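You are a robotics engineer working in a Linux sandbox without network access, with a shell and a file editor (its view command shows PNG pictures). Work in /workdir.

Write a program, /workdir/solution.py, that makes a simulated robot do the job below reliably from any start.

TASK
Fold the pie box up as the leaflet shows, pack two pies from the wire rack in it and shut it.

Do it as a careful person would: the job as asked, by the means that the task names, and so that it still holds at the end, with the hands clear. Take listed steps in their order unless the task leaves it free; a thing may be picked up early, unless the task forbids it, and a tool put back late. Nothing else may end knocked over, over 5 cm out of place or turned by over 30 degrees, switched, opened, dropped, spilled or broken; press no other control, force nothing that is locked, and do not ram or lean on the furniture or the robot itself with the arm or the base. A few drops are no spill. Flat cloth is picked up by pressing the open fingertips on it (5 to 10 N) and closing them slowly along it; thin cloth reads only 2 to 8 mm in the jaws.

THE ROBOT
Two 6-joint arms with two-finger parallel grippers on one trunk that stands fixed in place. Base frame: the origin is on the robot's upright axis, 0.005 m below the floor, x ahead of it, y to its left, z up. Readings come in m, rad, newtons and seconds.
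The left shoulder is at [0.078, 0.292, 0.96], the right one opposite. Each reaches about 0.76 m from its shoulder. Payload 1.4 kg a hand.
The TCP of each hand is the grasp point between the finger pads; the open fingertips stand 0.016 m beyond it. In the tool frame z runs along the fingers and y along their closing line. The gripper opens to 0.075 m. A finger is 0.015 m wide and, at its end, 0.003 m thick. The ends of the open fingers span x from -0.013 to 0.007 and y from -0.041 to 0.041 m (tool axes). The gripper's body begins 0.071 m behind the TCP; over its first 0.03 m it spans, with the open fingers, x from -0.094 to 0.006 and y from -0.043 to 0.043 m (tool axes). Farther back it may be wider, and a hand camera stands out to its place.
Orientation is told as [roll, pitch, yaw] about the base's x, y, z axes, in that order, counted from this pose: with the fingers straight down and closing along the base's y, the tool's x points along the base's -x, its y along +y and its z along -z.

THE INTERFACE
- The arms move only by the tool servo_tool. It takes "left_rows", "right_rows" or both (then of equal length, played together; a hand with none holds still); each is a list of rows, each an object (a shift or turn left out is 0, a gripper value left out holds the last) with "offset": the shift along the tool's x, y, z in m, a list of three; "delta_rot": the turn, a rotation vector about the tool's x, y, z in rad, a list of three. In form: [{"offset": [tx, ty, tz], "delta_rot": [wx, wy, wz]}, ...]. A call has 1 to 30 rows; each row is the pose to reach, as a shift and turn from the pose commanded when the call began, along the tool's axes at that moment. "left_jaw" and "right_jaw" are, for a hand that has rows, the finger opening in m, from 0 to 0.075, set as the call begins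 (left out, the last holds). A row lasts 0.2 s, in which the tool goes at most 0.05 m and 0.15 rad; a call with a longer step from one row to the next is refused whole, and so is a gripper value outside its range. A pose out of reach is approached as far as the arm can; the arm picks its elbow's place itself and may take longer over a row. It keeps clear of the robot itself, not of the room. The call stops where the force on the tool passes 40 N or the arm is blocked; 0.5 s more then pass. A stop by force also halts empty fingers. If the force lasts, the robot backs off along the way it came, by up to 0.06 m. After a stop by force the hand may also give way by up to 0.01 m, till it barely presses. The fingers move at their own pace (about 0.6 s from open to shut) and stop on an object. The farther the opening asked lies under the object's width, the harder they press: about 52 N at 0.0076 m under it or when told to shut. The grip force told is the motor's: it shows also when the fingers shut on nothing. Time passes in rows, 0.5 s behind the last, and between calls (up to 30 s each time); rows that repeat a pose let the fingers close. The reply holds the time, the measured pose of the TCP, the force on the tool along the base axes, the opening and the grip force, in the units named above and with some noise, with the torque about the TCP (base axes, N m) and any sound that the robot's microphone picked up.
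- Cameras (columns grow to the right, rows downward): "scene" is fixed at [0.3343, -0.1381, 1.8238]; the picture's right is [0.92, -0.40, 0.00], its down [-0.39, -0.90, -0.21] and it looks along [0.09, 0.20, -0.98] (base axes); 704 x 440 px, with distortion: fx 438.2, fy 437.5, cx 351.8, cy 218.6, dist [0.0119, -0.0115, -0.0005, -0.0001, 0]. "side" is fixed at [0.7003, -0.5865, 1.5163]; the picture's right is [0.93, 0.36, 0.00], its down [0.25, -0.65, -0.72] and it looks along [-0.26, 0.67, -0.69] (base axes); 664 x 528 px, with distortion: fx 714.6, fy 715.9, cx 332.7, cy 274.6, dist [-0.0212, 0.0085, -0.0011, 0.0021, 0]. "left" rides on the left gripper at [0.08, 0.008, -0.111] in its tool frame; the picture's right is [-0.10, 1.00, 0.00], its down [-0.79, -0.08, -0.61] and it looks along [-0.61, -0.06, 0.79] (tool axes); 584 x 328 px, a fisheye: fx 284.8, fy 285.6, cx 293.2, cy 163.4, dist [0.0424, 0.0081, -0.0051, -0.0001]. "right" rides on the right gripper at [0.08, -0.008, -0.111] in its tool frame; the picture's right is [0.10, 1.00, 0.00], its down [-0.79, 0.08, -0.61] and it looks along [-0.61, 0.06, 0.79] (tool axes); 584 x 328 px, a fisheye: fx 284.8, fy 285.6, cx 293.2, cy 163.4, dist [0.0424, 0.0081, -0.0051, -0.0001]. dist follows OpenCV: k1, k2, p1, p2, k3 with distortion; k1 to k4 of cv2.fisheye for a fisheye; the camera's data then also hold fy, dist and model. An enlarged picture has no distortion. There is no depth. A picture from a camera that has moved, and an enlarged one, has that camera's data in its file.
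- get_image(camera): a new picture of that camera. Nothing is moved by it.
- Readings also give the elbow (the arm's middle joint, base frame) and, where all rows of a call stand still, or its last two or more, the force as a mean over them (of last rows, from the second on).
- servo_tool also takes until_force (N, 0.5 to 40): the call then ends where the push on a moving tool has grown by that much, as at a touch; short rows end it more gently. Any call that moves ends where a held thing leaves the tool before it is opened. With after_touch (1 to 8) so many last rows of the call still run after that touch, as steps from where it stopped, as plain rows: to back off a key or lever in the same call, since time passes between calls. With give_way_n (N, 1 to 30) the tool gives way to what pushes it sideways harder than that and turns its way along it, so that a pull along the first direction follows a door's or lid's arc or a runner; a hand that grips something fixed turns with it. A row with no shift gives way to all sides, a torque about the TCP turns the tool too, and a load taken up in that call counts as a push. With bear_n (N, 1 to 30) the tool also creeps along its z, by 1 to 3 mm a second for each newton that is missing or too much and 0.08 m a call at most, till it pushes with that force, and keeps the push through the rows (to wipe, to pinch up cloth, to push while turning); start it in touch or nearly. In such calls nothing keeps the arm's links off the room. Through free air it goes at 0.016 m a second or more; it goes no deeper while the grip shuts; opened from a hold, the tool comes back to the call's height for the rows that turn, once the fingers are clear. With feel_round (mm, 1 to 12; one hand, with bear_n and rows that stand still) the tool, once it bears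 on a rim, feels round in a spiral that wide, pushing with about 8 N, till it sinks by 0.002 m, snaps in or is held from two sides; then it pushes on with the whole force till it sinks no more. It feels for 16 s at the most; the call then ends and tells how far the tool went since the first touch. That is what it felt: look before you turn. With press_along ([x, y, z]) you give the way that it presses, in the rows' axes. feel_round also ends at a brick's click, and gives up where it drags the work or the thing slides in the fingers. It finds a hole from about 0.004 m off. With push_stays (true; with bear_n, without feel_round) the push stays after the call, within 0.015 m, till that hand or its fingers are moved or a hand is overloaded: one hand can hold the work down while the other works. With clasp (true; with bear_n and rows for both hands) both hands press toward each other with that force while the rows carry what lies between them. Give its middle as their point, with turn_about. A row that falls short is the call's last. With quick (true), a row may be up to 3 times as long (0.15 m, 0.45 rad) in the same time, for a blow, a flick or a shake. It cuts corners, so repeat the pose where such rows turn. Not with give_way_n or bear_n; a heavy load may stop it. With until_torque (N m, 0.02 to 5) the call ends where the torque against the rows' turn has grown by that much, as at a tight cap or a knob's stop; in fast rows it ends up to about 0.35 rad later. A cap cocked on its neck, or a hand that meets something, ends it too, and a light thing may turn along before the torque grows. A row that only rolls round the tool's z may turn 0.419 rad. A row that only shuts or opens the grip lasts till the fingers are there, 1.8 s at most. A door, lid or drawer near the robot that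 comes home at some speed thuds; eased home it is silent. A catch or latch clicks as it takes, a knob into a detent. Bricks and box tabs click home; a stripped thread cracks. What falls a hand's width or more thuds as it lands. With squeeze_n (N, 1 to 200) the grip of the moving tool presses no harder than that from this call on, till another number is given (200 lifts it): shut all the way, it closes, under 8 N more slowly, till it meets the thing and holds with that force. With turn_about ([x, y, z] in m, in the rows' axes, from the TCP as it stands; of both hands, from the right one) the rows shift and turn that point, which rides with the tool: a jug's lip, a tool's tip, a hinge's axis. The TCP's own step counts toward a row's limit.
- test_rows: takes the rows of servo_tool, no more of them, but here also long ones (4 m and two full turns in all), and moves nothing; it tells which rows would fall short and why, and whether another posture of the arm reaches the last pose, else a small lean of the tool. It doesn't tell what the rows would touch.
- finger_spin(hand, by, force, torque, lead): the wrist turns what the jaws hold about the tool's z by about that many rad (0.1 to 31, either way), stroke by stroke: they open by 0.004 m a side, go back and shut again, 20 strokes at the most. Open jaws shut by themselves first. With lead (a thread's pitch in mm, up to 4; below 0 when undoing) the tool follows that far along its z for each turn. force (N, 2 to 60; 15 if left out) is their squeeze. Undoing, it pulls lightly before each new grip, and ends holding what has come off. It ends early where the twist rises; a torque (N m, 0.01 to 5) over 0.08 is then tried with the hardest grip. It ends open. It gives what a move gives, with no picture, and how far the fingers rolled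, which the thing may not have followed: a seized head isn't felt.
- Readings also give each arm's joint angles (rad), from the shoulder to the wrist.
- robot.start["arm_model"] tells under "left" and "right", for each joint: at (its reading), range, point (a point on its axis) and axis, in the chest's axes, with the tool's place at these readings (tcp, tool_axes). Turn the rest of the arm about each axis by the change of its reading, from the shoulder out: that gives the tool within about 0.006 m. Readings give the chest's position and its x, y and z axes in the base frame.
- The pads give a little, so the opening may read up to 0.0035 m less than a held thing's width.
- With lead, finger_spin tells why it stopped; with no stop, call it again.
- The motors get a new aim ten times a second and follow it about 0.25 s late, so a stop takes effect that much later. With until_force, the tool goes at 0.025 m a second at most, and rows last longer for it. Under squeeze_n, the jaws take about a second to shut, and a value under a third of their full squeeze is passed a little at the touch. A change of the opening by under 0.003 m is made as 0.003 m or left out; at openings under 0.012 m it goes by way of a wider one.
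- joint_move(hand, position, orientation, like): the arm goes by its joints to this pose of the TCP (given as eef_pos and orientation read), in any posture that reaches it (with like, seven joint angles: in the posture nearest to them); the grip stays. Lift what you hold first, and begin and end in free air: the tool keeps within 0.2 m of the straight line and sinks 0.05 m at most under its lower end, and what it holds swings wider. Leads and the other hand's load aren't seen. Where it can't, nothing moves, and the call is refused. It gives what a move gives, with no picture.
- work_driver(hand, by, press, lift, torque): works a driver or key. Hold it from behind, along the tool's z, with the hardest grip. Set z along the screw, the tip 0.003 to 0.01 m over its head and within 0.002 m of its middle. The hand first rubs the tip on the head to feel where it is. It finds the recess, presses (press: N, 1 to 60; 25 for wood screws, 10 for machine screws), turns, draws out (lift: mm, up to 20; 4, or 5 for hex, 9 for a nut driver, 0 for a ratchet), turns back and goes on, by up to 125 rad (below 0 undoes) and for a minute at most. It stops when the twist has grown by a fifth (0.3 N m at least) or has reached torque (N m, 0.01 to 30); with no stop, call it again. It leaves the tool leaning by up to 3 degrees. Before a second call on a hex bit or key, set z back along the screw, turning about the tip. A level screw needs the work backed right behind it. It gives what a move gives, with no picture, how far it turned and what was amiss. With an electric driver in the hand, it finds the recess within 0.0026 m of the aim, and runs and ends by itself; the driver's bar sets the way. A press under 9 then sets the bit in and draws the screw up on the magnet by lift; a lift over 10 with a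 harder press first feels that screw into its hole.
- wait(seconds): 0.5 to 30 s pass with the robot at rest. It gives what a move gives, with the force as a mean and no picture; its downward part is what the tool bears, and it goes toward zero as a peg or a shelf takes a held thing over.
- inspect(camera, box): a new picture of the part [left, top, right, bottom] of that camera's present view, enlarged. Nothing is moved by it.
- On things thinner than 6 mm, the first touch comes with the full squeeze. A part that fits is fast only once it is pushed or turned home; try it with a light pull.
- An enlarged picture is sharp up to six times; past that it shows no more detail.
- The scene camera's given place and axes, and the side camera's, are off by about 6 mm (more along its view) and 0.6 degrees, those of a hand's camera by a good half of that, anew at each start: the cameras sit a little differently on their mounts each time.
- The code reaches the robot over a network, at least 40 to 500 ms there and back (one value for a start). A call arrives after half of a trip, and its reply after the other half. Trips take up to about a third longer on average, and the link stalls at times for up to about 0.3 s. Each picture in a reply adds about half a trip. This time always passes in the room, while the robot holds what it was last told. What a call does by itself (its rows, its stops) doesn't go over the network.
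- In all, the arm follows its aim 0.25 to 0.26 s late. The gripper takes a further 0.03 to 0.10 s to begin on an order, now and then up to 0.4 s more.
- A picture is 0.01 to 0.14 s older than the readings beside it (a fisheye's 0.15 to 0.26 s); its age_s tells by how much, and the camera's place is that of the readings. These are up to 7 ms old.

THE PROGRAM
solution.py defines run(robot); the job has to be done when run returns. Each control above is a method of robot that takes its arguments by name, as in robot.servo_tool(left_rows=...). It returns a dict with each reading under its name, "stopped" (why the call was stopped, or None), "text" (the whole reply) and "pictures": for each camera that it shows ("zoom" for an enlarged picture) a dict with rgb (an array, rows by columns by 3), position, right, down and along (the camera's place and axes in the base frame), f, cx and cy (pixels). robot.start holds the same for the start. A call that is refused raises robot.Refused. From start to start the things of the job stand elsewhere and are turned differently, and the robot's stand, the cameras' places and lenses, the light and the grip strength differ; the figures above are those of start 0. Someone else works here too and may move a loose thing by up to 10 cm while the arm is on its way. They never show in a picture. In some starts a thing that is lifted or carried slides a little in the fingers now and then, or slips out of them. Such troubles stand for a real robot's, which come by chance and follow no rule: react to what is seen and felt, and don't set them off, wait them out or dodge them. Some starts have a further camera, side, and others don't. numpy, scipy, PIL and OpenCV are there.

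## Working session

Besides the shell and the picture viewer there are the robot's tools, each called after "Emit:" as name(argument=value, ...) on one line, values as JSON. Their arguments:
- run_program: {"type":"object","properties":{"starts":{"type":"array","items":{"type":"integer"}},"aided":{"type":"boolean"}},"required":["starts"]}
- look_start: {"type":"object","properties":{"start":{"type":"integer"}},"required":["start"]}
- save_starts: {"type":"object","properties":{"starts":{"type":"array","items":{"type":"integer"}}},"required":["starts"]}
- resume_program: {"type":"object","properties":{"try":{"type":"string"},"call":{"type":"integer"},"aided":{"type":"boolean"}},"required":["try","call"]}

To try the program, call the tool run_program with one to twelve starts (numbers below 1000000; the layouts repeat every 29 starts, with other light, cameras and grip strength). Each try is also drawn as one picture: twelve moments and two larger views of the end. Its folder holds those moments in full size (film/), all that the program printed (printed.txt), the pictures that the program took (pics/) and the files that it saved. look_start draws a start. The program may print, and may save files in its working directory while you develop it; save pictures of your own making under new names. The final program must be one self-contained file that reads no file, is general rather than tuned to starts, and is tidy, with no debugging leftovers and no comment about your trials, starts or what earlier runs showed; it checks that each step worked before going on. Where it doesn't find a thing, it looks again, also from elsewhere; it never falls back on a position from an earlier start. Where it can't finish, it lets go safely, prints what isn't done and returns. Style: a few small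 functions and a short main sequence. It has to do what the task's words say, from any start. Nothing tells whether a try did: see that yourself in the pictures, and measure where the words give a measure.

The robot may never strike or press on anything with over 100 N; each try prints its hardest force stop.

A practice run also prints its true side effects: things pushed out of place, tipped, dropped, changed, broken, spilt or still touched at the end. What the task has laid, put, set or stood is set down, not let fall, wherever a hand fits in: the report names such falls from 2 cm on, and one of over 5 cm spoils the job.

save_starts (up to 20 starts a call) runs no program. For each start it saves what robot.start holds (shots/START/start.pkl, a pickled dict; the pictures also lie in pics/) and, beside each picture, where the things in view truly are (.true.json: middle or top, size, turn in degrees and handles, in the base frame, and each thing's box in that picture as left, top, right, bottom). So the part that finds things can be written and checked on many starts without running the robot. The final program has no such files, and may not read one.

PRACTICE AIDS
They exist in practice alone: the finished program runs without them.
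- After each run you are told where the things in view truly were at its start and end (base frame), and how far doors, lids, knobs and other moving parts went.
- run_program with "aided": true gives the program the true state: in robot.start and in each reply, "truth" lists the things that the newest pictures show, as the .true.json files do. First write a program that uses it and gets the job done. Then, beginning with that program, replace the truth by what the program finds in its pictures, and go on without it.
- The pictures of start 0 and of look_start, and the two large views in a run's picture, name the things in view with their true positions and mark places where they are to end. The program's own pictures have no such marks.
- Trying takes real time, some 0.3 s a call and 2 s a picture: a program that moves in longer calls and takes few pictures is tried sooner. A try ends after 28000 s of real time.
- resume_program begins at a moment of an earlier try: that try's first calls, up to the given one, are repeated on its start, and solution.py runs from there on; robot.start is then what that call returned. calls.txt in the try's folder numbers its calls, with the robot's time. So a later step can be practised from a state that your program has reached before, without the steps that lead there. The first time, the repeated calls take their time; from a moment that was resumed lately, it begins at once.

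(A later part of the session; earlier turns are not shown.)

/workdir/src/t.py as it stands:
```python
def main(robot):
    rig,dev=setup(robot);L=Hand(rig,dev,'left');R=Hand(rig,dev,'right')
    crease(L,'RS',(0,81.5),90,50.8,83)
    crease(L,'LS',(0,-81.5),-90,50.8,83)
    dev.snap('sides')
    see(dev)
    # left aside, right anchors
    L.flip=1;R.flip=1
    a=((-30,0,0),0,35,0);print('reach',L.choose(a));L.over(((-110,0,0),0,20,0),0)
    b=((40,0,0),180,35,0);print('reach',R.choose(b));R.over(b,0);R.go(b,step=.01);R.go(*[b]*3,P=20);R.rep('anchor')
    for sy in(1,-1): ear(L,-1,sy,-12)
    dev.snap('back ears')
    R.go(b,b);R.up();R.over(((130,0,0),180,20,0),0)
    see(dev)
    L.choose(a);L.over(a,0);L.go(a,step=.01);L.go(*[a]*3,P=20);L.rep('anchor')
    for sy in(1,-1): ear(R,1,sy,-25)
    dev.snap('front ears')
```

```bash
cd /workdir && cat s/a_geo.py s/b_arm.py s/d_box.py
```

```text
import re
from collections import namedtuple
from contextlib import suppress
from itertools import product

import cv2
import numpy as np
from numpy.linalg import inv, norm
from scipy.spatial.distance import cdist
from scipy.spatial.transform import Rotation

HANDS = ("left", "right")
DOWN = np.diag([-1.0, 1.0, -1.0])


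class Trouble(Exception):
    """A step could not be done."""


# ---------------------------------------------------------------- poses

def pose(rot=np.eye(3), at=(0, 0, 0)):
    rot, at = np.asarray(rot), np.asarray(at)
    out = np.zeros(np.broadcast_shapes(rot.shape[:-2], at.shape[:-1]) + (4, 4))
    out[..., :3, :3], out[..., :3, 3], out[..., 3, 3] = rot, at, 1
    return out


def turn(vector):
    """Rotation matrices of rotation vectors."""
    vector = np.asarray(vector, float)
    angle = norm(vector, axis=-1)[..., None, None] + 1e-12
    x, y, z = np.moveaxis(vector, -1, 0)
    skew = np.stack([0 * x, -z, y, z, 0 * x, -x, -y, x, 0 * x], -1).reshape(x.shape + (3, 3)) / angle
    return np.eye(3) + np.sin(angle) * skew + (1 - np.cos(angle)) * skew @ skew


def rx(deg):
    return turn(np.multiply.outer(np.radians(deg), [1, 0, 0]))


def ry(deg):
    return turn(np.multiply.outer(np.radians(deg), [0, 1, 0]))


def rz(deg):
    return turn(np.multiply.outer(np.radians(deg), [0, 0, 1]))


def rotvec(rot):
    return Rotation.from_matrix(rot).as_rotvec()


def place(frame, points):
    """Points given in a frame, seen from its parent."""
    points = np.asarray(points, float)
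    if points.ndim == 1:
        return frame[..., :3, :3] @ points + frame[..., :3, 3]
    return points @ np.swapaxes(frame[..., :3, :3], -1, -2) + frame[..., None, :3, 3]


def nudge(twist):
    return pose(turn(twist[3:]), twist[:3])


def unit(vector):
    return vector / (norm(vector, axis=-1, keepdims=True) + 1e-12)


def heading(vector):
    return np.degrees(np.arctan2(vector[1], vector[0]))


def cos(deg):
    return np.cos(np.radians(deg))


def sin(deg):
    return np.sin(np.radians(deg))


def through(poses, step, swing):
    """Straight moves through the poses, cut into short steps."""
    out = [poses[0]]
    for a, b in zip(poses, poses[1:]):
        shift, spin = b[:3, 3] - a[:3, 3], rotvec(a[:3, :3].T @ b[:3, :3])
        count = int(max(norm(shift) / step, norm(spin) / swing) + 0.999) or 1
        part = np.arange(1, count + 1)[:, None] / count
        out.extend(pose(a[:3, :3] @ turn(part * spin), a[:3, 3] + part * shift))
    return np.array(out)


# ---------------------------------------------------------------- arms

JOINTS = [0, 1, 3, 4, 5, 6]
SQUARE = np.radians([0, 0, 90, 90, 90, 0])
LAG_UP = np.array([4.0, 11.0, 6.0, 7.0, 9.5, 6.5]) * 1e-3      # how far friction holds a joint back, rad
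LAG_DOWN = -np.array([4.0, 18.0, 7.0, 8.5, 9.5, 6.0]) * 1e-3
STIFFNESS = np.array([80.0, 80, 80, 10, 10, 10])              # of the joints, N m per rad
PLAY = np.array([3.0, 1.0, 0.0, 0.0, 1.2, 1.0]) * 1e-3         # gear play behind the encoders, rad
LINK_MASS = np.array([1.47, 0.98, 0.47, 0.4, 0.6])
# Unknowns of an arm: its mount (6), joint zeros (6), sag per N m (6), link shifts (15), camera mount (6).
ERROR_MEAN = np.r_[np.zeros(12), 0, 0.8, 0.3, 7, 3, 0, np.zeros(21)] * 1e-3
ERROR_SPREAD = np.r_[[6000] * 3, [10] * 3, 1, 1, 1, 45, 35, 35, 0.01, 0.3, 0.3, 4, 4, 0.01,
                     [900] * 15, [3500] * 3, [4.5] * 3] * 1e-3
# Balls that fill a hand: centre in the tool's frame, radius, and how the ball moves with the opening.
HAND_BALLS = np.array(
    [(x, side * r * 0.6, z, r, side / 2) for side in (-1, 1)
     for z, r, row in [(-15, 7, (0, -24)), (-35, 10, (-3, -22, -41)), (-55, 13, (-5, -32, -60))] for x in row]
    + [(x, y, -88, 20, 0) for x in (-10, -44, -78) for y in (-26, 26)]
    + [(-44, 0, -120, 42, 0), (-44, 0, -166, 42, 0), (86, 0, -119, 30, 0), (35, 0, -122, 18, 0)])


class Arm:
    """Kinematics of one arm: as its motors tell it, and as the cameras show it to be."""

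    def __init__(self, hand, start):
        model, chest = start["arm_model"][hand], np.array(start["chest position"])
        self.hand = hand
        self.zero = np.array(model["at"])[JOINTS]
        self.limits = np.array(model["range"])[JOINTS].T
        self.points = (np.array(model["point"])[JOINTS] + chest) * 1000
        self.axes = unit(np.array(model["axis"])[JOINTS])
        self.tool = pose(turn(rotvec(np.array(model["tool_axes"]).T)), (model["tcp"] + chest) * 1000)
        self.lens = inv(self.tool) @ camera_pose(start["pictures"][hand])
        self.error = ERROR_MEAN.copy()
        self.joints = self.zero.copy()      # as read
        self.goal = self.zero.copy()        # as wanted
        self.order = self.zero.copy()       # as told to the motors
        self.load = np.zeros(6)             # part of the order that makes the tool push
        self.slack = np.zeros(6)            # side of the gear play, -1 to 1
        self.jaw = start[hand + "_grip_width"] * 1000
        tool, pts, axes = self.chain(SQUARE)
        wrist = np.r_[pts[5, :2], pts[4, 2]]
        self.wrist = place(inv(tool), wrist)
        self.foot = np.r_[pts[0, :2], pts[1, 2]]
        self.lengths = norm(np.diff([self.foot, *pts[1:4], wrist], axis=0), axis=1)
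        self.crook = np.arcsin(unit(pts[3] - pts[2])[2])
        self.signs = np.sign([axes[0, 2], axes[4, 0], axes[5, 2]])
        aside = pose(rz(35 if hand == "left" else -20), self.foot)
        self.rest = self.inverse(aside @ pose(DOWN, [260, 0, 10]))

    def chain(self, joints, error=None):
        """Tool pose, joint points and joint axes."""
        frame = pose()
        if error is not None:
            frame = pose(at=self.foot) @ nudge(error[:6]) @ pose(at=-self.foot)
        spins = turn(self.axes * (joints - self.zero)[..., None])
        points, axes = [], []
        for i in range(6):
            if error is not None and i:
                frame = frame @ pose(at=error[15 + 3 * i:18 + 3 * i])
            spin = spins[..., i, :, :]
            frame = frame @ pose(spin, self.points[i] - spin @ self.points[i])
            points.append(place(frame, self.points[i]))
            axes.append(frame[..., :3, :3] @ self.axes[i])
        return frame @ self.tool, np.stack(points, -2), np.stack(axes, -2)

    def weight(self, joints):
        """Torque of the arm's own weight about each joint."""
        tool, points, axes = self.chain(joints)
        ends = np.concatenate([points, tool[..., None, :3, 3]], -2)
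        middles = (ends[..., 1:-1, :] + ends[..., 2:, :]) / 2
        carried = np.triu(np.ones((6, 5)), -1) * LINK_MASS
        moments = carried @ middles - carried.sum(1)[:, None] * points
        return (np.cross(moments, [0, 0, -9.81e-3]) * axes).sum(-1)

    def strain(self, joints, force, point):
        """How far the motors must be led for this point of the tool to push with this force."""
        tool, points, axes = self.chain(joints)
        levers = place(tool, point)[..., None, :] - points
        return (axes * np.cross(levers, force)).sum(-1) / 1000 / STIFFNESS

    def true(self, joints, slack=0.0, error=None):
        error = self.error if error is None else error
        return self.chain(joints + error[6:12] + error[12:18] * self.weight(joints) - PLAY * slack, error)[0]

    def now(self):
        return self.true(self.joints, self.slack)

    def inverse(self, tool):
        """Joint angles that the motors would tell for these tool poses."""
        side, upper, fore, drop = self.lengths
        wrist = place(tool, self.wrist) - self.foot
        yaw = np.arctan2(wrist[..., 1], wrist[..., 0])
        rot = rz(-np.degrees(yaw)) @ tool[..., :3, :3] @ DOWN
        pitch = np.arctan2(rot[..., 0, 2], rot[..., 2, 2])
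        roll = -np.arcsin(np.clip(rot[..., 1, 2], -1, 1))
        spin = np.arctan2(rot[..., 1, 0], rot[..., 1, 1])
        out = norm(wrist[..., :2], axis=-1) - side + drop * np.sin(pitch)
        up = wrist[..., 2] + drop * np.cos(pitch)
        stretch = (out ** 2 + up ** 2 - upper ** 2 - fore ** 2) / (2 * upper * fore)
        bend = np.arccos(np.clip(stretch, -1, 1)) - np.maximum(stretch - 1, 0)
        lean = np.arctan2(out, up) - np.arctan2(fore * np.sin(bend), upper + fore * np.cos(bend))
        elbow = bend + self.crook
        return np.stack([self.signs[0] * yaw, lean, elbow, pitch + np.pi - lean - elbow,
                         np.pi / 2 + self.signs[1] * roll, self.signs[2] * spin], -1)

    def solve(self, tool):
        """Joint readings at which the tool truly has these poses."""
        ideal = self.inverse(tool)
        joints = ideal - self.error[6:12]
        for _ in range(3):
            joints[..., 2] = np.maximum(joints[..., 2], self.crook + 0.15)
            zeroed = self.chain(joints + self.error[6:12])[0]
            joints = self.inverse(tool @ inv(self.true(joints)) @ zeroed) - self.error[6:12]
        return joints

    def leeway(self, joints):
        """Least distance of the joints from their ends and from a straight elbow, rad."""
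        ends = np.minimum(joints - self.limits[0], self.limits[1] - joints).min(-1)
        return np.minimum(ends, (joints[..., 2] - self.crook - 0.2) / 2)

    def balls(self, joints, width):
        """Centres and radii of balls that fill the hand and the arm."""
        tool, points, _ = self.chain(joints + self.error[6:12], self.error)
        spread = np.multiply.outer(width, np.outer(HAND_BALLS[:, 4], [0, 1, 0]))
        limbs = [points[..., i, :] * (1 - part) + points[..., i + 1, :] * part
                 for i, part in [(1, 0.5), (2, 0), (2, 0.3), (2, 0.55), (2, 0.8), (3, 0), (4, 0)]]
        centres = np.concatenate([place(tool, HAND_BALLS[:, :3] + spread), np.stack(limbs, -2)], -2)
        return centres, np.r_[HAND_BALLS[:, 3], [42] * len(limbs)]

    def orders(self, track, load, count):
        """What to tell the motors in so many rows: each joint is led by as much as friction and load hold it back."""
        part = np.linspace(0, 1, count + 1)[1:]
        track = np.stack([np.interp(part * len(track), range(len(track) + 1), one)
                          for one in np.vstack([self.goal, track]).T], -1)
        lead = np.clip(self.order - self.load - self.goal, LAG_DOWN, LAG_UP)
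        last, leads = self.goal if self.load.any() else self.joints, []
        for joints in track:
            moved = np.abs(joints - last) > 0.0015
            lead = np.where(moved, np.where(joints > last, LAG_UP, LAG_DOWN), lead)
            last = np.where(moved, joints, last)
            leads.append(lead)
        return track + leads + self.load + part[:, None] * (load - self.load)

    def fits_rows(self, orders):
        tools = self.chain(np.vstack([self.order, orders]))[0]
        steps = inv(tools[:-1]) @ tools[1:]
        return norm(steps[:, :3, 3], axis=1).max() < 48 and norm(rotvec(steps[:, :3, :3]), axis=1).max() < 0.147


# ---------------------------------------------------------------- the box

# The blank in its own frame: x toward the front wall, z up from the middle of the card's thickness.
Panel = namedtuple("Panel", "parent hinge outward outline")
CARD = 1.6      # half of the card's thickness


def blank():
    def band(start, end, width, end_width=None):
        return [(start, -width), (end, -(end_width or width)), (end, end_width or width), (start, width)]
    side = [(-66, 81.5), (66, 81.5), (66, 132.3), (-66, 132.3)]
    ear = [(65.7, 84.5), (124.5, 84.5), (124.5, 120.5), (104.7, 130.3), (65.7, 130.3)]
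    wing = [(-240.8, 77), (-225.3, 119.8), (-173.8, 119.8), (-145, 102), (-135.9, 94.5), (-129, 85), (-127.2, 77)]
    panels = {"base": Panel(None, (0, 0), 0, band(-69, 69, 81.5)),
              "front wall": Panel("base", (69, 0), 0, band(69, 120, 82.7)),
              "wall top": Panel("front wall", (120, 0), 0, band(120, 126.5, 79)),
              "inner wall": Panel("wall top", (126.5, 0), 0, band(126.5, 173.8, 79, 76)),
              "back wall": Panel("base", (-69, 0), 180, band(-69, -120.2, 81.5)),
              "lid": Panel("back wall", (-120.2, 0), 180, band(-120.2, -248, 77)),
              "flap": Panel("lid", (-248, 0), 180, band(-248, -291, 72.3, 60.4))}
    for name, y in (("left", -1), ("right", 1)):
        panels[name + " side"] = Panel("base", (0, 81.5 * y), 90 * y, np.multiply(side, [1, y]))
        panels[name + " wing"] = Panel("lid", (-199, 77 * y), 90 * y, np.multiply(wing, [1, y]))
        for end, x in (("front", 1), ("back", -1)):
            panels[f"{name} {end} ear"] = Panel(name + " side", (65.7 * x, 107 * y), 90 - 90 * x, np.multiply(ear, [x, y]))
    return panels


PANELS = blank()


def solid(frame, corners):
    """The upright block round points of a frame: the way into its own frame, and its half sizes."""
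    low, high = np.min(corners, 0), np.max(corners, 0)
    return inv(frame @ pose(at=(low + high) / 2)), (high - low) / 2


def clearance(centres, radii, solids):
    """Least gap between a set of balls and the blocks."""
    gaps = []
    for inward, half in solids:
        beyond = np.abs(place(inward, centres)) - half
        gaps.append((norm(np.maximum(beyond, 0), axis=-1) + np.minimum(beyond.max(-1), 0) - radii).min(-1))
    return np.min(gaps, 0)


class Box:
    """Where the box lies and how far each of its creases is folded."""

    def __init__(self, frame, angles={}):
        self.frame = frame
        self.angles = {**dict.fromkeys(PANELS, 0.0), **angles}

    def folded(self, angles, part=1):
        """The same box with some creases taken that part of the way to new angles."""
        return Box(self.frame, {name: now + part * (angles.get(name, now) - now) for name, now in self.angles.items()})

    def hinge(self, name):
        """A frame on the panel's crease: x along the unfolded panel, z toward the side it folds to."""
        panel = PANELS[name]
        return self.panel(panel.parent) @ pose(rz(panel.outward), [*panel.hinge, 0])

    def panel(self, name):
        """Takes the panel's points from the flat blank to where they are."""
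        if name == "base":
            return self.frame
        panel = PANELS[name]
        return self.hinge(name) @ pose(ry(-self.angles[name])) @ inv(pose(rz(panel.outward), [*panel.hinge, 0]))

    def length(self, name):
        panel = PANELS[name]
        return (np.subtract(panel.outline, panel.hinge) @ [cos(panel.outward), sin(panel.outward)]).max()

    def corners(self, name, z=CARD):
        return place(self.panel(name), [(x, y, z) for x, y in PANELS[name].outline])

    def solids(self, but=()):
        return [solid(self.panel(name), [(x, y, z) for x, y in panel.outline for z in (-CARD, CARD)])
                for name, panel in PANELS.items() if name not in but]
```

```bash
cd /workdir && cat s/e_rig.py
```

```text
# ---------------------------------------------------------------- moving

Aim = namedtuple("Aim", "tool point width")     # pose of a hand, its point that touches, its opening
Plan = namedtuple("Plan", "cost hand way centres radii")
TIP = 14.5
MOST_LOAD = np.array([10, 14, 10, 4.5, 4.5, 1.5]) / STIFFNESS
TRUNK = solid(pose(), [(-100, -420, 0), (160, 420, 900)])


def fingers(frame, at, roll, width, pitch, flip, tip=0):
    """A hand that points down a frame's z and closes along its x, then rolls about y and leans toward its camera.

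    The finger on the low side of x (tip -1), that on the high side (1) or their middle (0) ends at the given point.
    """
    point = np.array([np.clip(pitch, -5.5, 6.5) * abs(tip), tip * flip * width / 2, TIP])
    return Aim(frame @ pose(ry(-roll) @ rz(-90 * flip) @ DOWN @ ry(-pitch), at) @ pose(at=-point), point, width)


def raised(aim, height):
    return aim._replace(tool=pose(at=[0, 0, height]) @ aim.tool)


def drawn_back(aim, way):
    return aim._replace(tool=aim.tool @ pose(at=[0, 0, -way]))


class Rig:
    """The robot with its two arms, and what it knows of the table."""

    def __init__(self, robot):
        self.robot = robot
        self.arms = {hand: Arm(hand, robot.start) for hand in HANDS}
        self.reply = robot.start
        self.box = None
        self.obstacles = []
        self.carrying = False

    def read(self, reply):
        self.reply = reply
        for hand, arm in self.arms.items():
            joints = np.array(reply[hand + "_joint angles"])[JOINTS]
            arm.slack = np.clip(arm.slack + (joints - arm.joints) / 0.004, -1, 1)
            arm.joints, arm.jaw = joints, reply[hand + "_grip_width"] * 1000
        note(self, reply)
        return reply

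    def send(self, orders, options):
        """One call to the robot, with joint angles for both arms in each row."""
        for (hand, arm), part in zip(self.arms.items(), orders.swapaxes(0, 1)):
            if hand + "_rows" in options or (part != arm.order).any():
                options[hand + "_rows"] = [
                    {"offset": (step[:3, 3] / 1000).tolist(), "delta_rot": rotvec(step[:3, :3]).tolist()}
                    for step in inv(arm.chain(arm.order)[0]) @ arm.chain(part)[0]]
                arm.order = part[-1]
        return self.read(self.robot.servo_tool(**options))

    def play(self, tracks, loads={}, **options):
        """Run joint tracks together, in at least a row for each entry, while the loads change evenly."""
        count = max(map(len, tracks.values()))
        for count in range(count, 400):
            leads = {hand: self.arms[hand].orders(track, loads.get(hand, 0), count) for hand, track in tracks.items()}
            if all(self.arms[hand].fits_rows(leads[hand]) for hand in tracks):
                break
        for hand, track in tracks.items():
            self.arms[hand].goal, self.arms[hand].load, options[hand + "_rows"] = track[-1], loads.get(hand, np.zeros(6)), []
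        orders = np.stack([leads.get(hand, [arm.order] * count) for hand, arm in self.arms.items()], 1)
        while len(orders):
            reply = self.send(orders[:30], options)
            if not reply["stopped"] and "out of reach" not in reply["text"]:
                orders = orders[30:]
                continue
            for arm in self.arms.values():
                arm.order = arm.joints
            slip = re.search(r"row (\d+).*left the tool", reply["stopped"] or "")
            if not slip or self.carrying:
                raise Trouble(reply["stopped"] or "a move fell short")
            orders = orders[int(slip[1]) - 1:]       # card has only sprung off a finger: go on from there
            orders = np.concatenate([np.linspace([arm.joints for arm in self.arms.values()], orders[0], 6)[1:-1], orders])

    def track(self, hand, aims, step, swing):
        arm = self.arms[hand]
        track = arm.solve(through([arm.true(arm.goal)] + [aim.tool for aim in aims], step, swing)[1:])
        if arm.leeway(track).min() < 0:
            raise Trouble("out of reach")
        return track

    def move(self, hand, *aims, push=(0, 0, 0), jaw=None, squeeze=200, step=20, swing=0.12):
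        """Go straight through the aims, pushing at the last with a force given in the box's axes."""
        track = self.track(hand, aims, step, swing)
        load = self.arms[hand].strain(track[-1], self.box.frame[:3, :3] @ push, aims[-1].point)
        options = {} if jaw is None else {hand + "_jaw": min(jaw, 75) / 1000, "squeeze_n": squeeze}
        self.play({hand: track}, {hand: load}, **options)

    def force(self, **aims):
        """A short step against springy card: the motors are led by as much as the card bends the arms."""
        arms = {hand: self.arms[hand] for hand in aims}
        for _ in range(3):
            self.play({hand: self.track(hand, [aims[hand]], 8, 0.07) for hand in aims},
                      {hand: np.clip(arm.load + arm.goal - arm.joints, -MOST_LOAD, MOST_LOAD) for hand, arm in arms.items()},
                      squeeze_n=200, **{hand + "_jaw": aims[hand].width / 1000
                                        for hand, arm in arms.items() if abs(aims[hand].width - arm.jaw) > 3})
            if any(norm(self.reply[hand + "_contact_force"]) > 29 for hand in aims):
                raise Trouble("the card is jammed")
            if all(norm((arm.now() - aims[hand].tool)[:3, 3]) < 7 for hand, arm in arms.items()):
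                return

    def grip(self, hand, jaw, squeeze=200):
        arm = self.arms[hand]
        self.play({hand: arm.goal[None]}, {hand: arm.load}, squeeze_n=squeeze, **{hand + "_jaw": jaw / 1000})
        return arm.jaw

    def wait(self, seconds):
        self.read(self.robot.wait(seconds=seconds))

    def press(self, hand, aim, push, beside=None):
        """Set the fingertip down gently, then bear on it."""
        self.move(hand, beside or raised(aim, 10))
        self.move(hand, aim, step=3, jaw=aim.width and aim.width + 3)
        self.move(hand, aim, aim, aim, push=push)

    def let_go(self):
        """After a stop: open the hands where they are, take up the lead again and draw them back."""
        for hand, arm in self.arms.items():
            for part in (0, 1):
                with suppress(self.robot.Refused):
                    tool = arm.chain(arm.joints)[0]
                    arm.order = arm.goal = arm.joints
                    arm.load = np.zeros(6)
                    self.read(self.robot.joint_move(
                        hand=hand, position=(tool[:3, 3] / 1000).tolist(), like=np.insert(arm.joints, 2, 0).tolist(),
                        orientation=Rotation.from_matrix(tool[:3, :3] @ DOWN).as_euler("xyz").tolist()))
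                if part == 0:
                    with suppress(Trouble):
                        self.grip(hand, min(arm.jaw + 15, 75))
                        self.play({hand: self.aloft(hand, arm.goal)})

    def aloft(self, hand, joints):
        """The way straight up until the hand is over everything."""
        arm = self.arms[hand]
        tool, (centres, radii) = arm.true(joints), arm.balls(joints, 75)
        top = max(self.box.frame[2, 3] + 50, *(self.box.corners(name)[:, 2].max() for name in PANELS))
        rise = max(top + 45 - (centres[:, 2] - radii).min(), 1)
        track = arm.solve(through([tool, pose(at=[0, 0, rise]) @ tool], 20, 1))
        return track[:max(1, np.argmin(np.r_[arm.leeway(track), 0] > 0.03))]

    def travel(self, goals, **jaws):
        """Take the hands up, across and down to these joint angles."""
        ups = {hand: self.aloft(hand, self.arms[hand].goal) for hand in goals}
        downs = {hand: self.aloft(hand, goals[hand])[::-1] for hand in goals}
        self.play(ups)
        count = max(int(np.abs(ups[hand][-1] - downs[hand][0]).sum() / 0.18) + 2 for hand in goals)
        self.play({hand: np.vstack([np.linspace(ups[hand][-1], downs[hand][0], count), downs[hand]]) for hand in goals},
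                  squeeze_n=200, **{hand + "_jaw": jaw / 1000 for hand, jaw in jaws.items()})

    def approach(self, **aims):
        """Bring the hands to these aims, and a hand without one out of the way."""
        self.travel({hand: arm.solve(aims[hand].tool) if hand in aims else arm.rest for hand, arm in self.arms.items()},
                    **{hand: aim.width for hand, aim in aims.items()})

    def plans(self, hand, aims_of, *choices, touching=(), dislike=lambda *way: 0):
        """The ways to do a move that the arm can reach, those with the most room first."""
        arm, ways = self.arms[hand], list(product(*choices))
        aims = [aims_of(*way) for way in ways]
        joints = arm.solve(np.array([[aim.tool for aim in row] for row in aims]))
        centres, radii = arm.balls(joints, np.array([[aim.width for aim in row] for row in aims]))
        table = solid(self.box.frame, [(-2000, -2000, -500), (2000, 2000, 0)])
        room = np.array([arm.leeway(joints) * 150 - 5, clearance(centres, radii, self.box.solids(touching)) * 2,
                         clearance(centres, radii, [TRUNK, table, *self.obstacles])]).min(-1)
        cost = np.exp(-room / 8).sum(0) + [dislike(*way) for way in ways]
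        return [Plan(cost[i], hand, ways[i], centres[i], radii) for i in np.argsort(cost) if room[0, i] > 0]


def best(*groups):
    """The cheapest plan, or the cheapest pair of plans that keep clear of each other."""
    def cost(plans):
        if len(plans) == 1:
            return plans[0].cost
        one, other = plans
        gaps = cdist(one.centres.reshape(-1, 3), other.centres.reshape(-1, 3))
        gap = (gaps - np.resize(one.radii, len(gaps))[:, None] - np.resize(other.radii, gaps.shape[1])).min()
        return one.cost + other.cost + np.exp((12 - gap) / 8) + np.exp((20 - gap) / 25)
    if not all(groups):
        raise Trouble("out of reach")
    chosen = min(product(*(group[:80] for group in groups)), key=cost)
    rep("plan %.2f %s" % (cost(chosen), [(p.hand[0], round(float(p.cost), 2), p.way) for p in chosen]), plain=True)
    return cost(chosen), *chosen
```

```bash
cd /workdir && cat s/g_fold.py t.py dev.py build.py last.sh
```

```text
# ---------------------------------------------------------------- folding

FLIPS = (1, -1)
FRONT = ("front wall", "wall top", "inner wall")
LID = ("back wall", "lid", "flap", "left wing", "right wing")


def other(hand):
    return HANDS[hand == "left"]


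def upright(pitch, *rest):
    return (pitch / 60) ** 2


def holder(rig, hand, x, y, spin, roll, pitch):
    """Shut fingers that hold the blank down at a spot."""
    spot = place(rig.box.frame, [x, y, 0])
    frame = pose(rz(heading(spot - rig.arms[hand].foot) + 90 + spin), spot)
    return fingers(frame, (0, 0, 0), roll, 0, pitch, 1, -1)


def holding_plans(rig, hand, xs, touching=()):
    def aims(*way):
        aim = holder(rig, hand, *way)
        return [aim, raised(aim, 50)]
    return rig.plans(hand, aims, xs, (-35, 0, 35), (-90, -45, 0, 45, 90), (-35, -18, 0, 18, 35), (0, 15, 30),
                     touching=touching, dislike=lambda x, y, spin, roll, pitch: (y / 150) ** 2 + (roll / 120) ** 2)


def pair(rig, aims_of, choices, spots, **options):
    """The best plans for either hand to do a move while the other holds the blank down at one of the spots."""
    works = [rig.plans(hand, aims_of, *choices, **options) for hand in HANDS]
    pairs = [best(work, holding_plans(rig, other(work[0].hand), spots)) for work in works if work]
    if not pairs:
        raise Trouble("out of reach")
    return min(pairs, key=lambda plans: plans[0])[1:]


def hold_down(rig, plan, start, along=0, down=20):
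    """One hand holds the blank down while the other gets ready."""
    aim = holder(rig, plan.hand, *plan.way)
    rig.approach(**{plan.hand: raised(aim, 10), other(plan.hand): start})
    rig.press(plan.hand, aim, (along, 0, -down))


def lift_edge(rig, hand, aim, edge, rolled):
    """One fingertip holds the flat card down; the other is squeezed against the edge and lifts it as the hand rolls."""
    foot = edge - 71.3
    rig.press(hand, aim(foot, 0, -2.6, 72), (0, 0, -20), beside=aim(foot - 2, 10, -2.6, 75))
    rig.grip(hand, 0, squeeze=8)
    rig.move(hand, *[aim(foot + 1 + 8 * part, 0, rolled * part, 70.5 - 8 * part)
                     for part in np.linspace(0, 1, round(rolled / 2.5))], push=(0, 0, -20), jaw=0, squeeze=16)
    rep("lifted", hand)
    rig.move(hand, *[aim(foot + 9, 3, rolled - 2, rig.arms[hand].jaw)] * 2)
    rig.move(hand, aim(foot + 3, 10, rolled - 7, 66), aim(foot, 12, 0, 72), jaw=75)


def bend_edge(rig, hand, aim, edge, length, rolled):
    """Span the panel from its crease to its edge and roll the hand."""
    width = edge + 12
    rig.press(hand, aim(-5, 0, -2.6, width), (0, 0, -11), beside=aim(-8, 10, -2.6, width + 6))
    rig.move(hand, aim(-2, 0, rolled, rig.grip(hand, 0, squeeze=13)), push=(0, 0, -8), swing=0.08)
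    rig.wait(2)
    rep("bent", hand)
    width = rig.arms[hand].jaw
    eased = max(0.62 * rolled - 11 - 0.38 * np.degrees(np.arccos(min(width / length, 1))), 0)
    rig.move(hand, aim(-2, 1, eased, width))
    rig.move(hand, *[aim(width / 3 - 25, 8, eased, 60 + width / 4)] * 2, aim(width / 2 - 30, 12, 0, 75), jaw=75)


def overbend(rig, hand, aim, length, angle):
    """One fingertip holds the card down inside while the other closes and pushes the panel over."""
    foot, roll = -length - 2, 33
    last = -foot * sin(angle) / sin(angle - roll) - 3
    rig.press(hand, aim(foot, 0, -2.6, 75), (0, 0, -16), beside=aim(foot + 4, 10, -2.6, 75))
    rig.move(hand, aim(foot, 0, 15, 66), aim(foot, 0, roll, 57), push=(0, 0, -16), jaw=57, swing=0.07)
    for width in np.linspace(57, last, 5)[1:]:
        rig.move(hand, aim(foot, 0, roll, width), push=(0, 0, -16), jaw=width)
    rig.wait(4)
    rep("over %d w%d" % (angle, last), hand)
    for width in np.linspace(last, 75, 5)[1:]:
        rig.move(hand, aim(foot, 0, roll, width), push=(0, 0, -14), jaw=width)
    rig.move(hand, aim(foot + 4, 10, 0, 75))


def crease(rig, name, wanted):
    """Bend a panel of the lying blank a stage farther toward the angle that it shall keep, with one hand."""
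    hinge, length, angle = rig.box.hinge(name), rig.box.length(name), rig.box.angles[name]
    if name == "wall top":
        length, angle = length + rig.box.length("inner wall"), angle + rig.box.angles["inner wall"]
    edge, needed = length * cos(angle) + CARD * sin(angle), 1.58 * wanted + 14
    if angle < 7:
        rolled = 36 if name == "wall top" else 22.5
        keys, stroke, *values = [(edge - 73, 10, 0, 75), (edge - 62, 0, rolled, 62)], lift_edge, edge, rolled
    elif angle < 60:
        rolled = np.clip(needed - 30, 20, 48)
        keys, stroke, *values = [(-8, 10, 0, edge + 18), (-2, 0, rolled, edge)], bend_edge, edge, length, rolled
    else:
        keys, stroke, *values = [(6 - length, 20, 0, 75), (-length, 0, 33, 30)], overbend, length, needed
    _, plan = best(sorted(sum((rig.plans(hand, lambda *way: [fingers(hinge, (x, 0, z), *rest, *way, -1) for x, z, *rest in keys],
                                         (0, -10, 10, 20), FLIPS, touching=(name, "inner wall"), dislike=lambda pitch, flip: abs(pitch) / 20)
                               for hand in HANDS), []), key=lambda plan: plan.cost))

    def aim(x, z, roll, width):
        return fingers(hinge, (x, 0, z), roll, width, *plan.way, -1)
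    rig.approach(**{plan.hand: aim(*keys[0])})
    stroke(rig, plan.hand, aim, *values)


def sprung(angle):
    """The angle that a crease keeps after it was held at this one."""
    return 0.63 * (angle - 14)


def turn_panel(rig, name, end, grips, spots, before={}, during={}):
    """Take a panel by its faces and turn it about its crease while the other hand holds the blank down.

    A grip tells how far from the crease and how far along it the fingers end, and from which side they come.
    Jaws that start askew turn the panel as they shut, which spares the wrist some of the turn.
    """
    start = rig.box.angles[name]

    def aim(box, grip, flip, askew, width=3):
        angle, (radius, along, side) = box.angles[name], grip
        return fingers(box.hinge(name), (radius * cos(angle), along, radius * sin(angle)), max(angle, askew) - 90, width,
                       side * flip, flip)

    def aims(grip, flip, askew, count=5):
        taken = rig.box.folded({**before, name: max(start, askew)})
        return [aim(rig.box, grip, flip, askew, 34 + 0.8 * askew)] + [
            aim(taken.folded({**during, name: end}, part), grip, flip, askew) for part in np.linspace(0, 1, count)]
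    work, hold = pair(rig, aims, (grips, FLIPS, (0, 25, 45)), spots, touching=(name, PANELS[name].parent),
                      dislike=lambda grip, flip, askew: grips.index(grip) / 20 + askew / 150)
    ready, taken, *turned = aims(*work.way, 10)
    hold_down(rig, hold, drawn_back(ready, 45), down=16)
    rig.move(work.hand, ready)
    rep("ready", work.hand, snap=True)
    rig.move(work.hand, taken, step=8, jaw=20 + work.way[2] / 4)
    rig.grip(work.hand, 0)
    rep("shut", work.hand)
    rig.move(work.hand, *turned, swing=0.13)
    for _ in range(2):
        rig.force(**{work.hand: turned[-1]})
    rig.wait(2)
    rep("turned", work.hand, snap=True)
    held, rig.box = rig.box.folded({**before, **during, name: end}), rig.box.folded({name: sprung(end)})
    eased = [aim(held.folded(rig.box.angles, part), *work.way) for part in np.linspace(0, 1, 9)]
    rig.move(work.hand, *eased, swing=0.14)
    rig.grip(work.hand, 16)
    rig.move(work.hand, drawn_back(eased[-1], 45))


def fold_ear(rig, name):
    side, up = PANELS[name].parent, np.sign(rig.box.hinge(name)[2, 1])
    turn_panel(rig, name, 140, [(40, 0, up * (90 + lean)) for lean in (0, -10, 10, -20, 20, -30)],
               (-200, -150, -95, -30, 30, 95, 160), before={side: max(rig.box.angles[side], 84)})


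def fork(rig, name, spots, lowered, end):
    """Slip loose jaws over a panel till one fingertip is just past its crease, and roll the hand about that tip."""
    parent = PANELS[name].parent
    start = rig.box.angles[name]

    def aims(side, flip, count=4):
        return [fingers(rig.box.folded({parent: lowered}, part).hinge(name), (-4, 0, CARD), start - 90 + part * (end - start),
                        14, side * flip, flip, -1) for part in np.linspace(0, 1, count)]

    def ready(side, flip):
        return fingers(rig.box.hinge(name), (-4, 0, 0), start - 90, 40, side * flip, flip)
    work, hold = pair(rig, lambda *way: [drawn_back(ready(*way), 70), *aims(*way)], ((0, 15, -15, 30, -30), FLIPS), spots,
                      touching=FRONT if name in FRONT else LID, dislike=upright)
    steps = aims(*work.way, 8)
    hold_down(rig, hold, drawn_back(ready(*work.way), 70), down=16)
    rig.move(work.hand, ready(*work.way))
    rig.move(work.hand, *steps[:4], jaw=14)
    for aim in steps[4:] + steps[-1:]:
        rig.force(**{work.hand: aim})
        rep("fork", work.hand, snap=True)
    rig.wait(2)
    rig.move(work.hand, *steps[:3:-1])
    rig.move(work.hand, drawn_back(steps[4], 25), jaw=30, step=8)
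    rig.move(work.hand, drawn_back(steps[4], 80))
    rig.box.angles[name] = sprung(end)


def break_wall_top(rig):
    fork(rig, "wall top", (-140, -100), 6, 112)


def raise_front(rig):
    """Lift the front by pushing on its edge, then get a finger under it and stand it up."""
    hinge, length = rig.box.hinge("front wall"), 104.8

    def aim(angle, radius, pitch, flip, roll=-18, width=75):
        return fingers(hinge, (radius * cos(angle), 0, radius * sin(angle) - 1), roll, width, pitch, flip, 1)

    def pushes(*way):
        return [aim(angle, radius, *way, -40, 0) for angle, radius in
                [(15, 130), (2, 122), (3, 96), (15, 88), (32, 88), (50, 88), (66, 88), (78, 88), (86, 88)]]
    _, work, hold = best(rig.plans("right", lambda *way: [aim(0, length + 10, *way), aim(45, length, *way), *pushes(*way)[1::3]],
                                   (-10, 0, 10, 20, 30), FLIPS, touching=FRONT, dislike=upright),
                         holding_plans(rig, "left", (-20, 0, 20)))
    hold_down(rig, hold, raised(aim(0, length + 10, *work.way), 10), along=3)
    if rig.box.angles["front wall"] < 8:
        rig.move("right", aim(0, length + 8, *work.way), push=(0, 0, -2), step=3)
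        rig.move("right", aim(0, length, *work.way), push=(-6, 0, -1.5), step=2)
        for angle in (9, 18, 27, 36, 48):
            rig.move("right", aim(angle, length, *work.way), push=ry(-angle) @ [-5, 0, angle / 19], step=6)
        rep("lift", "right")
    rig.move("right", aim(30, 135, *work.way))
    rig.grip("right", 0)
    rig.move("right", *pushes(*work.way)[:3], step=10)
    for push in pushes(*work.way)[3:]:
        rig.force(right=push)
        rep("up", "right")
    rig.move("right", *pushes(*work.way)[:-5:-1], aim(35, 125, *work.way, -40, 0), step=10)
    rig.box.angles["front wall"] = sprung(86)


# The right hand's upper fingertip (x, z), its roll and its opening, from the front wall's crease.
CURL = [(64, 27, -60, 15), (52, 41, -64, 28), (37, 55, -68, 42), (20, 66, -68, 48), (3, 72, -68, 48), (-8, 76, -68, 48),
        (-17, 78, -65, 48), (-25, 70, -50, 48), (-29, 58, -38, 48), (-30, 48, -28, 43), (-29, 41, -18, 39),
        (-27, 34, -10, 34), (-23, 28, -4, 27), (-16, 24, 0, 19), (-10, 22, 0, 12)]


def roll_front(rig):
    """One finger holds the front wall up, the other rolls the inner wall over the ears; a pinch clicks it home."""
    def aims(*way):
        return [fingers(rig.box.hinge("front wall"), (x, 0, z), roll, width, *way, -1) for x, z, roll, width in CURL]
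    _, work, hold = best(rig.plans("right", lambda *way: aims(*way)[::3], (-10, 0, 10, 20, 30), FLIPS,
                                   touching=FRONT + ("left front ear", "right front ear"), dislike=upright),
                         holding_plans(rig, "left", (-35, -20, -5)))
    steps = aims(*work.way)
    hold_down(rig, hold, drawn_back(steps[0], 25), along=5, down=16)
    for aim in steps:
        rig.force(right=aim)
        rep("curl", "right", snap=True)
    rig.grip("right", 4)
    rep("pinch", "right")
    rig.move("right", steps[-1], steps[-1], jaw=70)
look=true_look
def main(robot):
    rig=setup(robot);look(rig)
    for name,flip,P in(('right side',1,20),('left side',-1,27)):
        hinge=rig.box.hinge(name);hand='left'
        def aim(x,z,roll,width): return fingers(hinge,(x,0,z),roll,width,0,flip,-1)
        foot=-61
        rig.approach(left=aim(foot+6,20,0,75))
        rig.press(hand,aim(foot,0,-2.6,75),(0,0,-16),beside=aim(foot+4,10,-2.6,75))
        rig.move(hand,aim(foot,0,15,70),aim(foot,0,33,64),push=(0,0,-18),jaw=64,swing=0.07);rep('rolled',hand)
        for w in(56,49,43,38,34,30,26):
            rig.move(hand,aim(foot,0,33,w),push=(0,0,-min(P,18+(56-w)/2)),jaw=w);rep('w',hand)
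        rig.wait(3);rep('held',hand)
        for w in(38,50,62,75): rig.move(hand,aim(foot,0,33,w),push=(0,0,-14),jaw=w)
        rig.move(hand,aim(foot+4,10,0,75));look(rig)
import pickle,time,re,traceback
np.set_printoptions(precision=3,suppress=True,linewidth=200)
_LOG=[];_ST={};_print=print
def print(*a):
    _LOG.append(' '.join(map(str,a)));open('log.txt','w').write('\n'.join(_LOG)+'\n')
SH={'left side':'LS','right side':'RS','left front ear':'LF','right front ear':'RF','left back ear':'LB','right back ear':'RB','front wall':'FW','wall top':'WT','inner wall':'IW','back wall':'BW','lid':'LID','flap':'FL','left wing':'LW','right wing':'RW'}
TN={'flap':'lid flap','left wing':'left lid wing','right wing':'right lid wing'}
class D: ang={};told={};B=None;ims=[];rig=None;n=0;things={};pies=[];tilt=0;calls=0;shots=[]
def upd(r):
    T={t['name']:t for t in r.get('truth',[])};D.things.update(T)
    D.pies=[t for t in r.get('truth',[]) if t['name']=='pie'] or D.pies
    D.ang.update({k:T['pie box '+TN.get(k,k)]['now'] for k in SH if 'pie box '+TN.get(k,k) in T})
    if 'pie box' in T:
        b=T['pie box'];y0=heading(D.B[:3,0]) if D.B is not None else heading(D.rig.box.frame[:3,0]) if D.rig.box else -65
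        D.tilt=b['tilt'];D.B=pose(rz((b['yaw']-y0)%180-90+y0),np.array([*b['centre'][:2],(b['centre'][2]+sum(b['foot_top_z']))/3])*1000)
def note(rig,r):
    D.rig=rig;upd(r)
    _ST[round(r['time'],2)]={h:[getattr(a,k).round(5).tolist() for k in('order','goal','load','slack')] for h,a in rig.arms.items()}|{'ang':dict(D.ang),'B':None if D.B is None else D.B.round(4).tolist()}
    ex=[l for l in r['text'].split('\n') if not re.match(r'(time|left_|right_|chest|left joints|right joints|truth)',l)]
    if ex and not r.get('pictures'): print('NOTE',[e[:150] for e in ex])
SNAP=[0,0]
def rep(label='',*hs,plain=False,**k):
    o=label;f=lambda v:' '.join('%d'%round(x) for x in v);rig=D.rig
    if not plain:
        o+=' t%.0f'%rig.reply['time']
        if D.B is not None:
            d=inv(rig.box.frame)@D.B;ch={k:v for k,v in D.ang.items() if abs(v-D.told.get(k,0))>1.9};D.told.update(ch)
            o+=' [%s] %.0f/%.0f |'%(f(d[:3,3]),heading(d[:3,0]),D.tilt)+' '.join('%s%.0f'%(SH[k],v) for k,v in ch.items())
        for h in hs: a=rig.arms[h];R=rig.box.frame[:3,:3].T;o+=' |e[%s] w%.0f F[%s]'%(f(R@(place(a.now(),[0,0,16])-place(a.true(a.goal),[0,0,16]))),a.jaw,f(R@rig.reply[h+'_contact_force']))
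    print(o)
    if k.get('snap') and SNAP[0]:
        SNAP[1]+=1
        if SNAP[1]%SNAP[0]==0: snap(label,**SNAP[2])
def snap(label='',cam='side',p=(0,0,30),half=160):
    rig=D.rig
    if cam in HANDS: r=rig.robot.get_image(camera=cam);im=r['pictures'][cam]['rgb']
    else:
        cam=cam if cam in D.start['pictures'] else 'scene'
        c=D.start['pictures'][cam];d=place(inv(camera_pose(c))@rig.box.frame,p);u,v=pixels(c,d);h=half*c['f']/d[2];H,W=(c.get('shape') or c['rgb'].shape)[:2]
        r=rig.robot.inspect(camera=cam,box=[int(max(0,u-h)),int(max(0,v-h*H/W)),int(min(W,u+h)),int(min(H,v+h*H/W))]);im=r['pictures']['zoom']['rgb']
    upd(r)
    im=cv2.resize(im[...,::-1],None,fx=400/im.shape[1],fy=400/im.shape[1],interpolation=cv2.INTER_AREA);im=cv2.copyMakeBorder(im,0,400,0,0,0)[:316].copy()
    cv2.putText(im,label,(3,13),0,0.4,(0,255,255),1);D.ims.append(im)
    L=D.ims+[0*im]*(-len(D.ims)%4 if len(D.ims)>4 else 0);cv2.imwrite('snaps.jpg',np.vstack([np.hstack(L[i:i+4]) for i in range(0,len(L),4)]))
def true_look(rig,*a,**k):
    rig.approach()
    for c in('side','scene'):
        if c in D.start['pictures']: upd(rig.robot.get_image(camera=c));note(rig,{**rig.reply,'truth':[]})
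    rig.box=Box(D.B.copy());rig.box.angles.update(D.ang)
    if abs(D.B[2,3]-BOX0[2][3])<1.5: rig.box.frame[2,3]=BOX0[2][3]
    rep('look')
def setup(robot):
    class R0: start=START
    D.start=START;rig=D.rig=Rig(R0);rig.robot=robot;D.B=np.array(BOX0)
    for h in HANDS: rig.arms[h].error=np.array(CAL[h])
    rig.read(robot.start);rig.box=Box(D.B.copy());rig.box.angles.update(D.ang)
    ts=[t for t in STATES if t<robot.start['time']+0.3]
    if ts and robot.start['time']>0:
        print('resume',robot.start['time'],max(ts))
        for h,a in rig.arms.items(): a.order,a.goal,a.load,a.slack=map(np.array,STATES[max(ts)][h])
        D.ang={**STATES[max(ts)].get('ang',{}),**D.ang};rig.box.angles.update(D.ang)
        if STATES[max(ts)].get('B'): D.B=np.array(STATES[max(ts)]['B']);upd(robot.start);rig.box.frame=pose(rz(heading(D.B[:3,0])),D.B[:3,3])
    return rig
def run(robot):
    try: main(robot)
    except Exception as e: print('EXC',repr(e),[(f.name,f.lineno) for f in traceback.extract_tb(e.__traceback__)])
    pickle.dump(_ST,open('states.pkl','wb'))
import sys,pickle,numpy as np,os,glob
from truth import start
from cal1 import truebox
s=int(sys.argv[1]);st=start(s);C=pickle.load(open('CAL.pkl','rb'))
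S={k:v for k,v in st.items() if k not in('pictures','text')}
S['pictures']={c:{**{k:(v.tolist() if isinstance(v,np.ndarray) else v) for k,v in p.items() if k!='rgb'},'shape':p['rgb'].shape} for c,p in st['pictures'].items()}
src=''.join(open(f).read() for f in sorted(glob.glob('s/[a-y]_*.py'))+['dev.py','t.py'])
K=np.ones(39);K[:3]=K[18:36]=1000;B=truebox(s);B[:3,3]*=1000
src+=f"\nSTART={S!r}\nCAL={ {h:(K*C[s,h]).tolist() for h in('left','right')}!r}\nBOX0={B.tolist()!r}\n"
ST={}
for r in os.environ.get('FROM','').split():
    N=pickle.load(open(glob.glob(f'runs/{r}_start{s}/states.pkl')[0],'rb'));ST={t:v for t,v in ST.items() if t<min(N)+.01};ST={**N,**ST}
src+=f"STATES={ST!r}\n"
open('solution.py','w').write(src);compile(src,'s','exec')
d=$(ls -dt runs/*/ | head -1); echo $d; cut -c1-230 $d/log.txt | sed 's/\. /  /g; s/\.\]/]/g; s/  */ /g; s/\[ /[/g; s/-0 /0 /g; s/ tilt 0//'; rm -f v/s.jpg; [ -f $d/snaps.jpg ] && cp $d/snaps.jpg v/s.jpg; date
```

Emit:
resume_program(try="032_start1", call=118, aided=true)

```text
start 1: the program ran to its end; ended at 382 s after 50 calls; force stops 0; side effects: none; picture: runs/040_start1/film.png
truly, at the start (base frame, m): pie box middle [0.352, 0.151, 0.725], turned 23.0 degrees; pie middle [0.383, -0.16, 0.751], turned -173.0 degrees; pie box inside top [0.351, 0.152, 0.726], turned 23.0 degrees; pie middle [0.471, -0.155, 0.751], turned -180.0 degrees; wire rack middle [0.427, -0.157, 0.73], turned 93.0 degrees; pie box inner wall middle [0.41, 0.01, 0.725], turned to -0.0 degrees (shut 90.0, open 0.0); pie box wall top middle [0.399, 0.036, 0.725], turned to -0.0 degrees (shut 90.0, open 0.0); pie box left front ear middle [0.289, 0.022, 0.725], turned to -0.0 degrees (shut 90.0, open 0.0); pie box back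 wall middle [0.315, 0.238, 0.725], turned to -0.0 degrees (shut 90.0, open 0.0); pie box left back ear middle [0.217, 0.197, 0.725], turned to 0.0 degrees (shut 90.0, open 0.0); pie box left side middle [0.253, 0.109, 0.725], turned to 0.0 degrees (shut 90.0, open 0.0); pie box front wall middle [0.388, 0.063, 0.725], turned to -0.0 degrees (shut 90.0, open 0.0); pie box lid middle [0.281, 0.321, 0.725], turned to 0.0 degrees (shut 90.0, open 0.0); pie box left lid wing middle [0.191, 0.287, 0.725], turned to 0.0 degrees (shut 90.0, open 0.0); pie box right back ear middle [0.415, 0.279, 0.725], turned to 0.0 degrees (shut 90.0, open 0.0); pie box right side middle [0.451, 0.192, 0.725], turned to -0.0 degrees (shut 90.0, open 0.0)
truly, at the end (base frame, m): pie box middle [0.34, 0.141, 0.725], turned 20.0 degrees; pie middle [0.383, -0.16, 0.751], turned -173.0 degrees; pie box inside top [0.34, 0.143, 0.727], turned 20.0 degrees; pie middle [0.471, -0.155, 0.751], turned -180.0 degrees; napkin middle [0.351, -0.435, 0.745], its own corners [[0.298, -0.457, 0.726], [0.361, -0.526, 0.729], [0.409, -0.491, 0.727], [0.353, -0.308, 0.726]], 28% lying open; pie box lid flap middle [0.249, 0.395, 0.725], turned to 0.0 degrees (shut 90.0, open 0.0); pie box lid middle [0.278, 0.315, 0.725], turned to -0.0 degrees (shut 90.0, open 0.0); pie box right lid wing middle [0.367, 0.35, 0.725], turned to 0.2 degrees (shut 90.0, open 0.0); pie box left lid wing middle [0.186, 0.285, 0.725], turned to 0.1 degrees (shut 90.0, open 0.0); pie box right back ear middle [0.391, 0.259, 0.75], turned to -9.3 degrees (shut 90.0, open 0.0); pie box back wall middle [0.308, 0.231, 0.725], turned to -0.0 degrees (shut 90.0, open 0.0); pie box left back ear middle [0.225, 0.199, 0.75], turned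 to -12.9 degrees (shut 90.0, open 0.0); wire rack middle [0.427, -0.157, 0.73], turned 93.0 degrees; pie box right side middle [0.418, 0.169, 0.751], turned to 87.2 degrees (shut 90.0, open 0.0); pie box left side middle [0.263, 0.113, 0.751], turned to 87.5 degrees (shut 90.0, open 0.0); teal t-shirt middle [0.45, 0.777, 0.747], its own corners (two of the hem, then the upper outer ends) [[0.36, 0.763, 0.725], [0.426, 0.7, 0.739], [0.499, 0.686, 0.734], [0.421, 0.88, 0.725]], the middle of its top edge [0.554, 0.737, 0.738], 24% lying open
truly, parts that move: pie box inner wall turns from 90 (shut) to 0 (open) degrees: -0 at the start, -0 to -0 on the way, 0 at the end; pie box wall top turns from 90 (shut) to 0 (open) degrees: -0 at the start, -0 to -0 on the way, -0 at the end; pie box left front ear turns from 90 (shut) to 0 (open) degrees: -0 at the start, -32.1 to -0 on the way, -13 at the end; pie box back wall turns from 90 (shut) to 0 (open) degrees: -0 at the start, -0.1 to 0.4 on the way, -0 at the end; pie box left back ear turns from 90 (shut) to 0 (open) degrees: 0 at the start, -32 to 0.2 on the way, -12.9 at the end; pie box left side turns from 90 (shut) to 0 (open) degrees: 0 at the start, 0 to 147.8 on the way, 87.5 at the end; pie box front wall turns from 90 (shut) to 0 (open) degrees: -0 at the start, -0 to 0.3 on the way, 0 at the end; pie box lid turns from 90 (shut) to 0 (open) degrees: 0 at the start, 0 to 0.1 on the way, -0 at the end
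```

```bash
cd /workdir && sh last.sh
```

```text
runs/040_start1/
resume 287.9 286.8
look t291 [0 0 0] 0/0 |LS81 RS80
rolled t306 [0 2 0] 0/0 |RS108 |e[0 0 -1] w64 F[2 2 13]
w t308 [0 2 0] 0/0 |RS117 |e[0 1 -1] w55 F[-1 1 19]
w t310 [0 2 0] 0/0 |RS124 |e[-1 1 -2] w48 F[0 3 19]
w t312 [0 2 0] 0/0 |RS133 |e[0 2 -1] w42 F[0 2 20]
w t313 [0 2 0] 0/0 |RS138 RB-6 RF-6 |e[-1 3 -1] w39 F[1 1 19]
w t314 [0 2 0] 0/0 |RS141 RB-12 RF-12 |e[-1 4 -1] w34 F[1 3 16]
w t316 [0 2 0] 0/0 |RS144 RB-20 RF-20 |e[-1 6 0] w31 F[2 4 15]
w t318 [1 2 0] 0/0 |RS146 RB-23 RF-23 |e[-2 8 0] w27 F[0 4 15]
held t322 [1 2 0] 0/0 |RB-27 RF-26 |e[-2 7 0] w27 F[2 4 16]
look t336 [0 0 0] 0/0 |RS87 RB-9 RF-9
rolled t352 [0 -3 0] 0/0 |LS107 |e[-1 -3 -1] w63 F[-2 -6 18]
w t353 [0 -3 0] 0/0 |LS115 |e[-1 -4 -1] w55 F[-1 -6 18]
w t355 [0 -3 0] 0/0 |LS122 |e[0 -4 -1] w48 F[-1 -6 21]
w t356 [0 -3 0] 0/0 |LS132 |e[0 -4 -2] w42 F[-1 -5 25]
w t358 [0 -3 0] 0/0 |LS138 LB-6 LF-6 |e[0 -4 -2] w38 F[-1 -5 26]
w t359 [0 -3 0] 0/0 |LS142 LB-15 LF-15 |e[0 -6 -2] w34 F[0 -5 25]
w t361 [0 -2 0] 0/0 |LS144 LB-22 LF-22 |e[0 -7 -1] w32 F[2 -1 25]
w t362 [0 -2 0] 0/0 |LS147 LB-29 LF-29 |e[-1 -10 -1] w28 F[1 -4 25]
held t366 [0 -2 0] 0/0 |LB-32 LF-32 |e[-1 -9 -1] w27 F[-1 -4 25]
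look t381 [0 0 0] 0/0 |LS88 LB-13 LF-13
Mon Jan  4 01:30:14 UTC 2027
```

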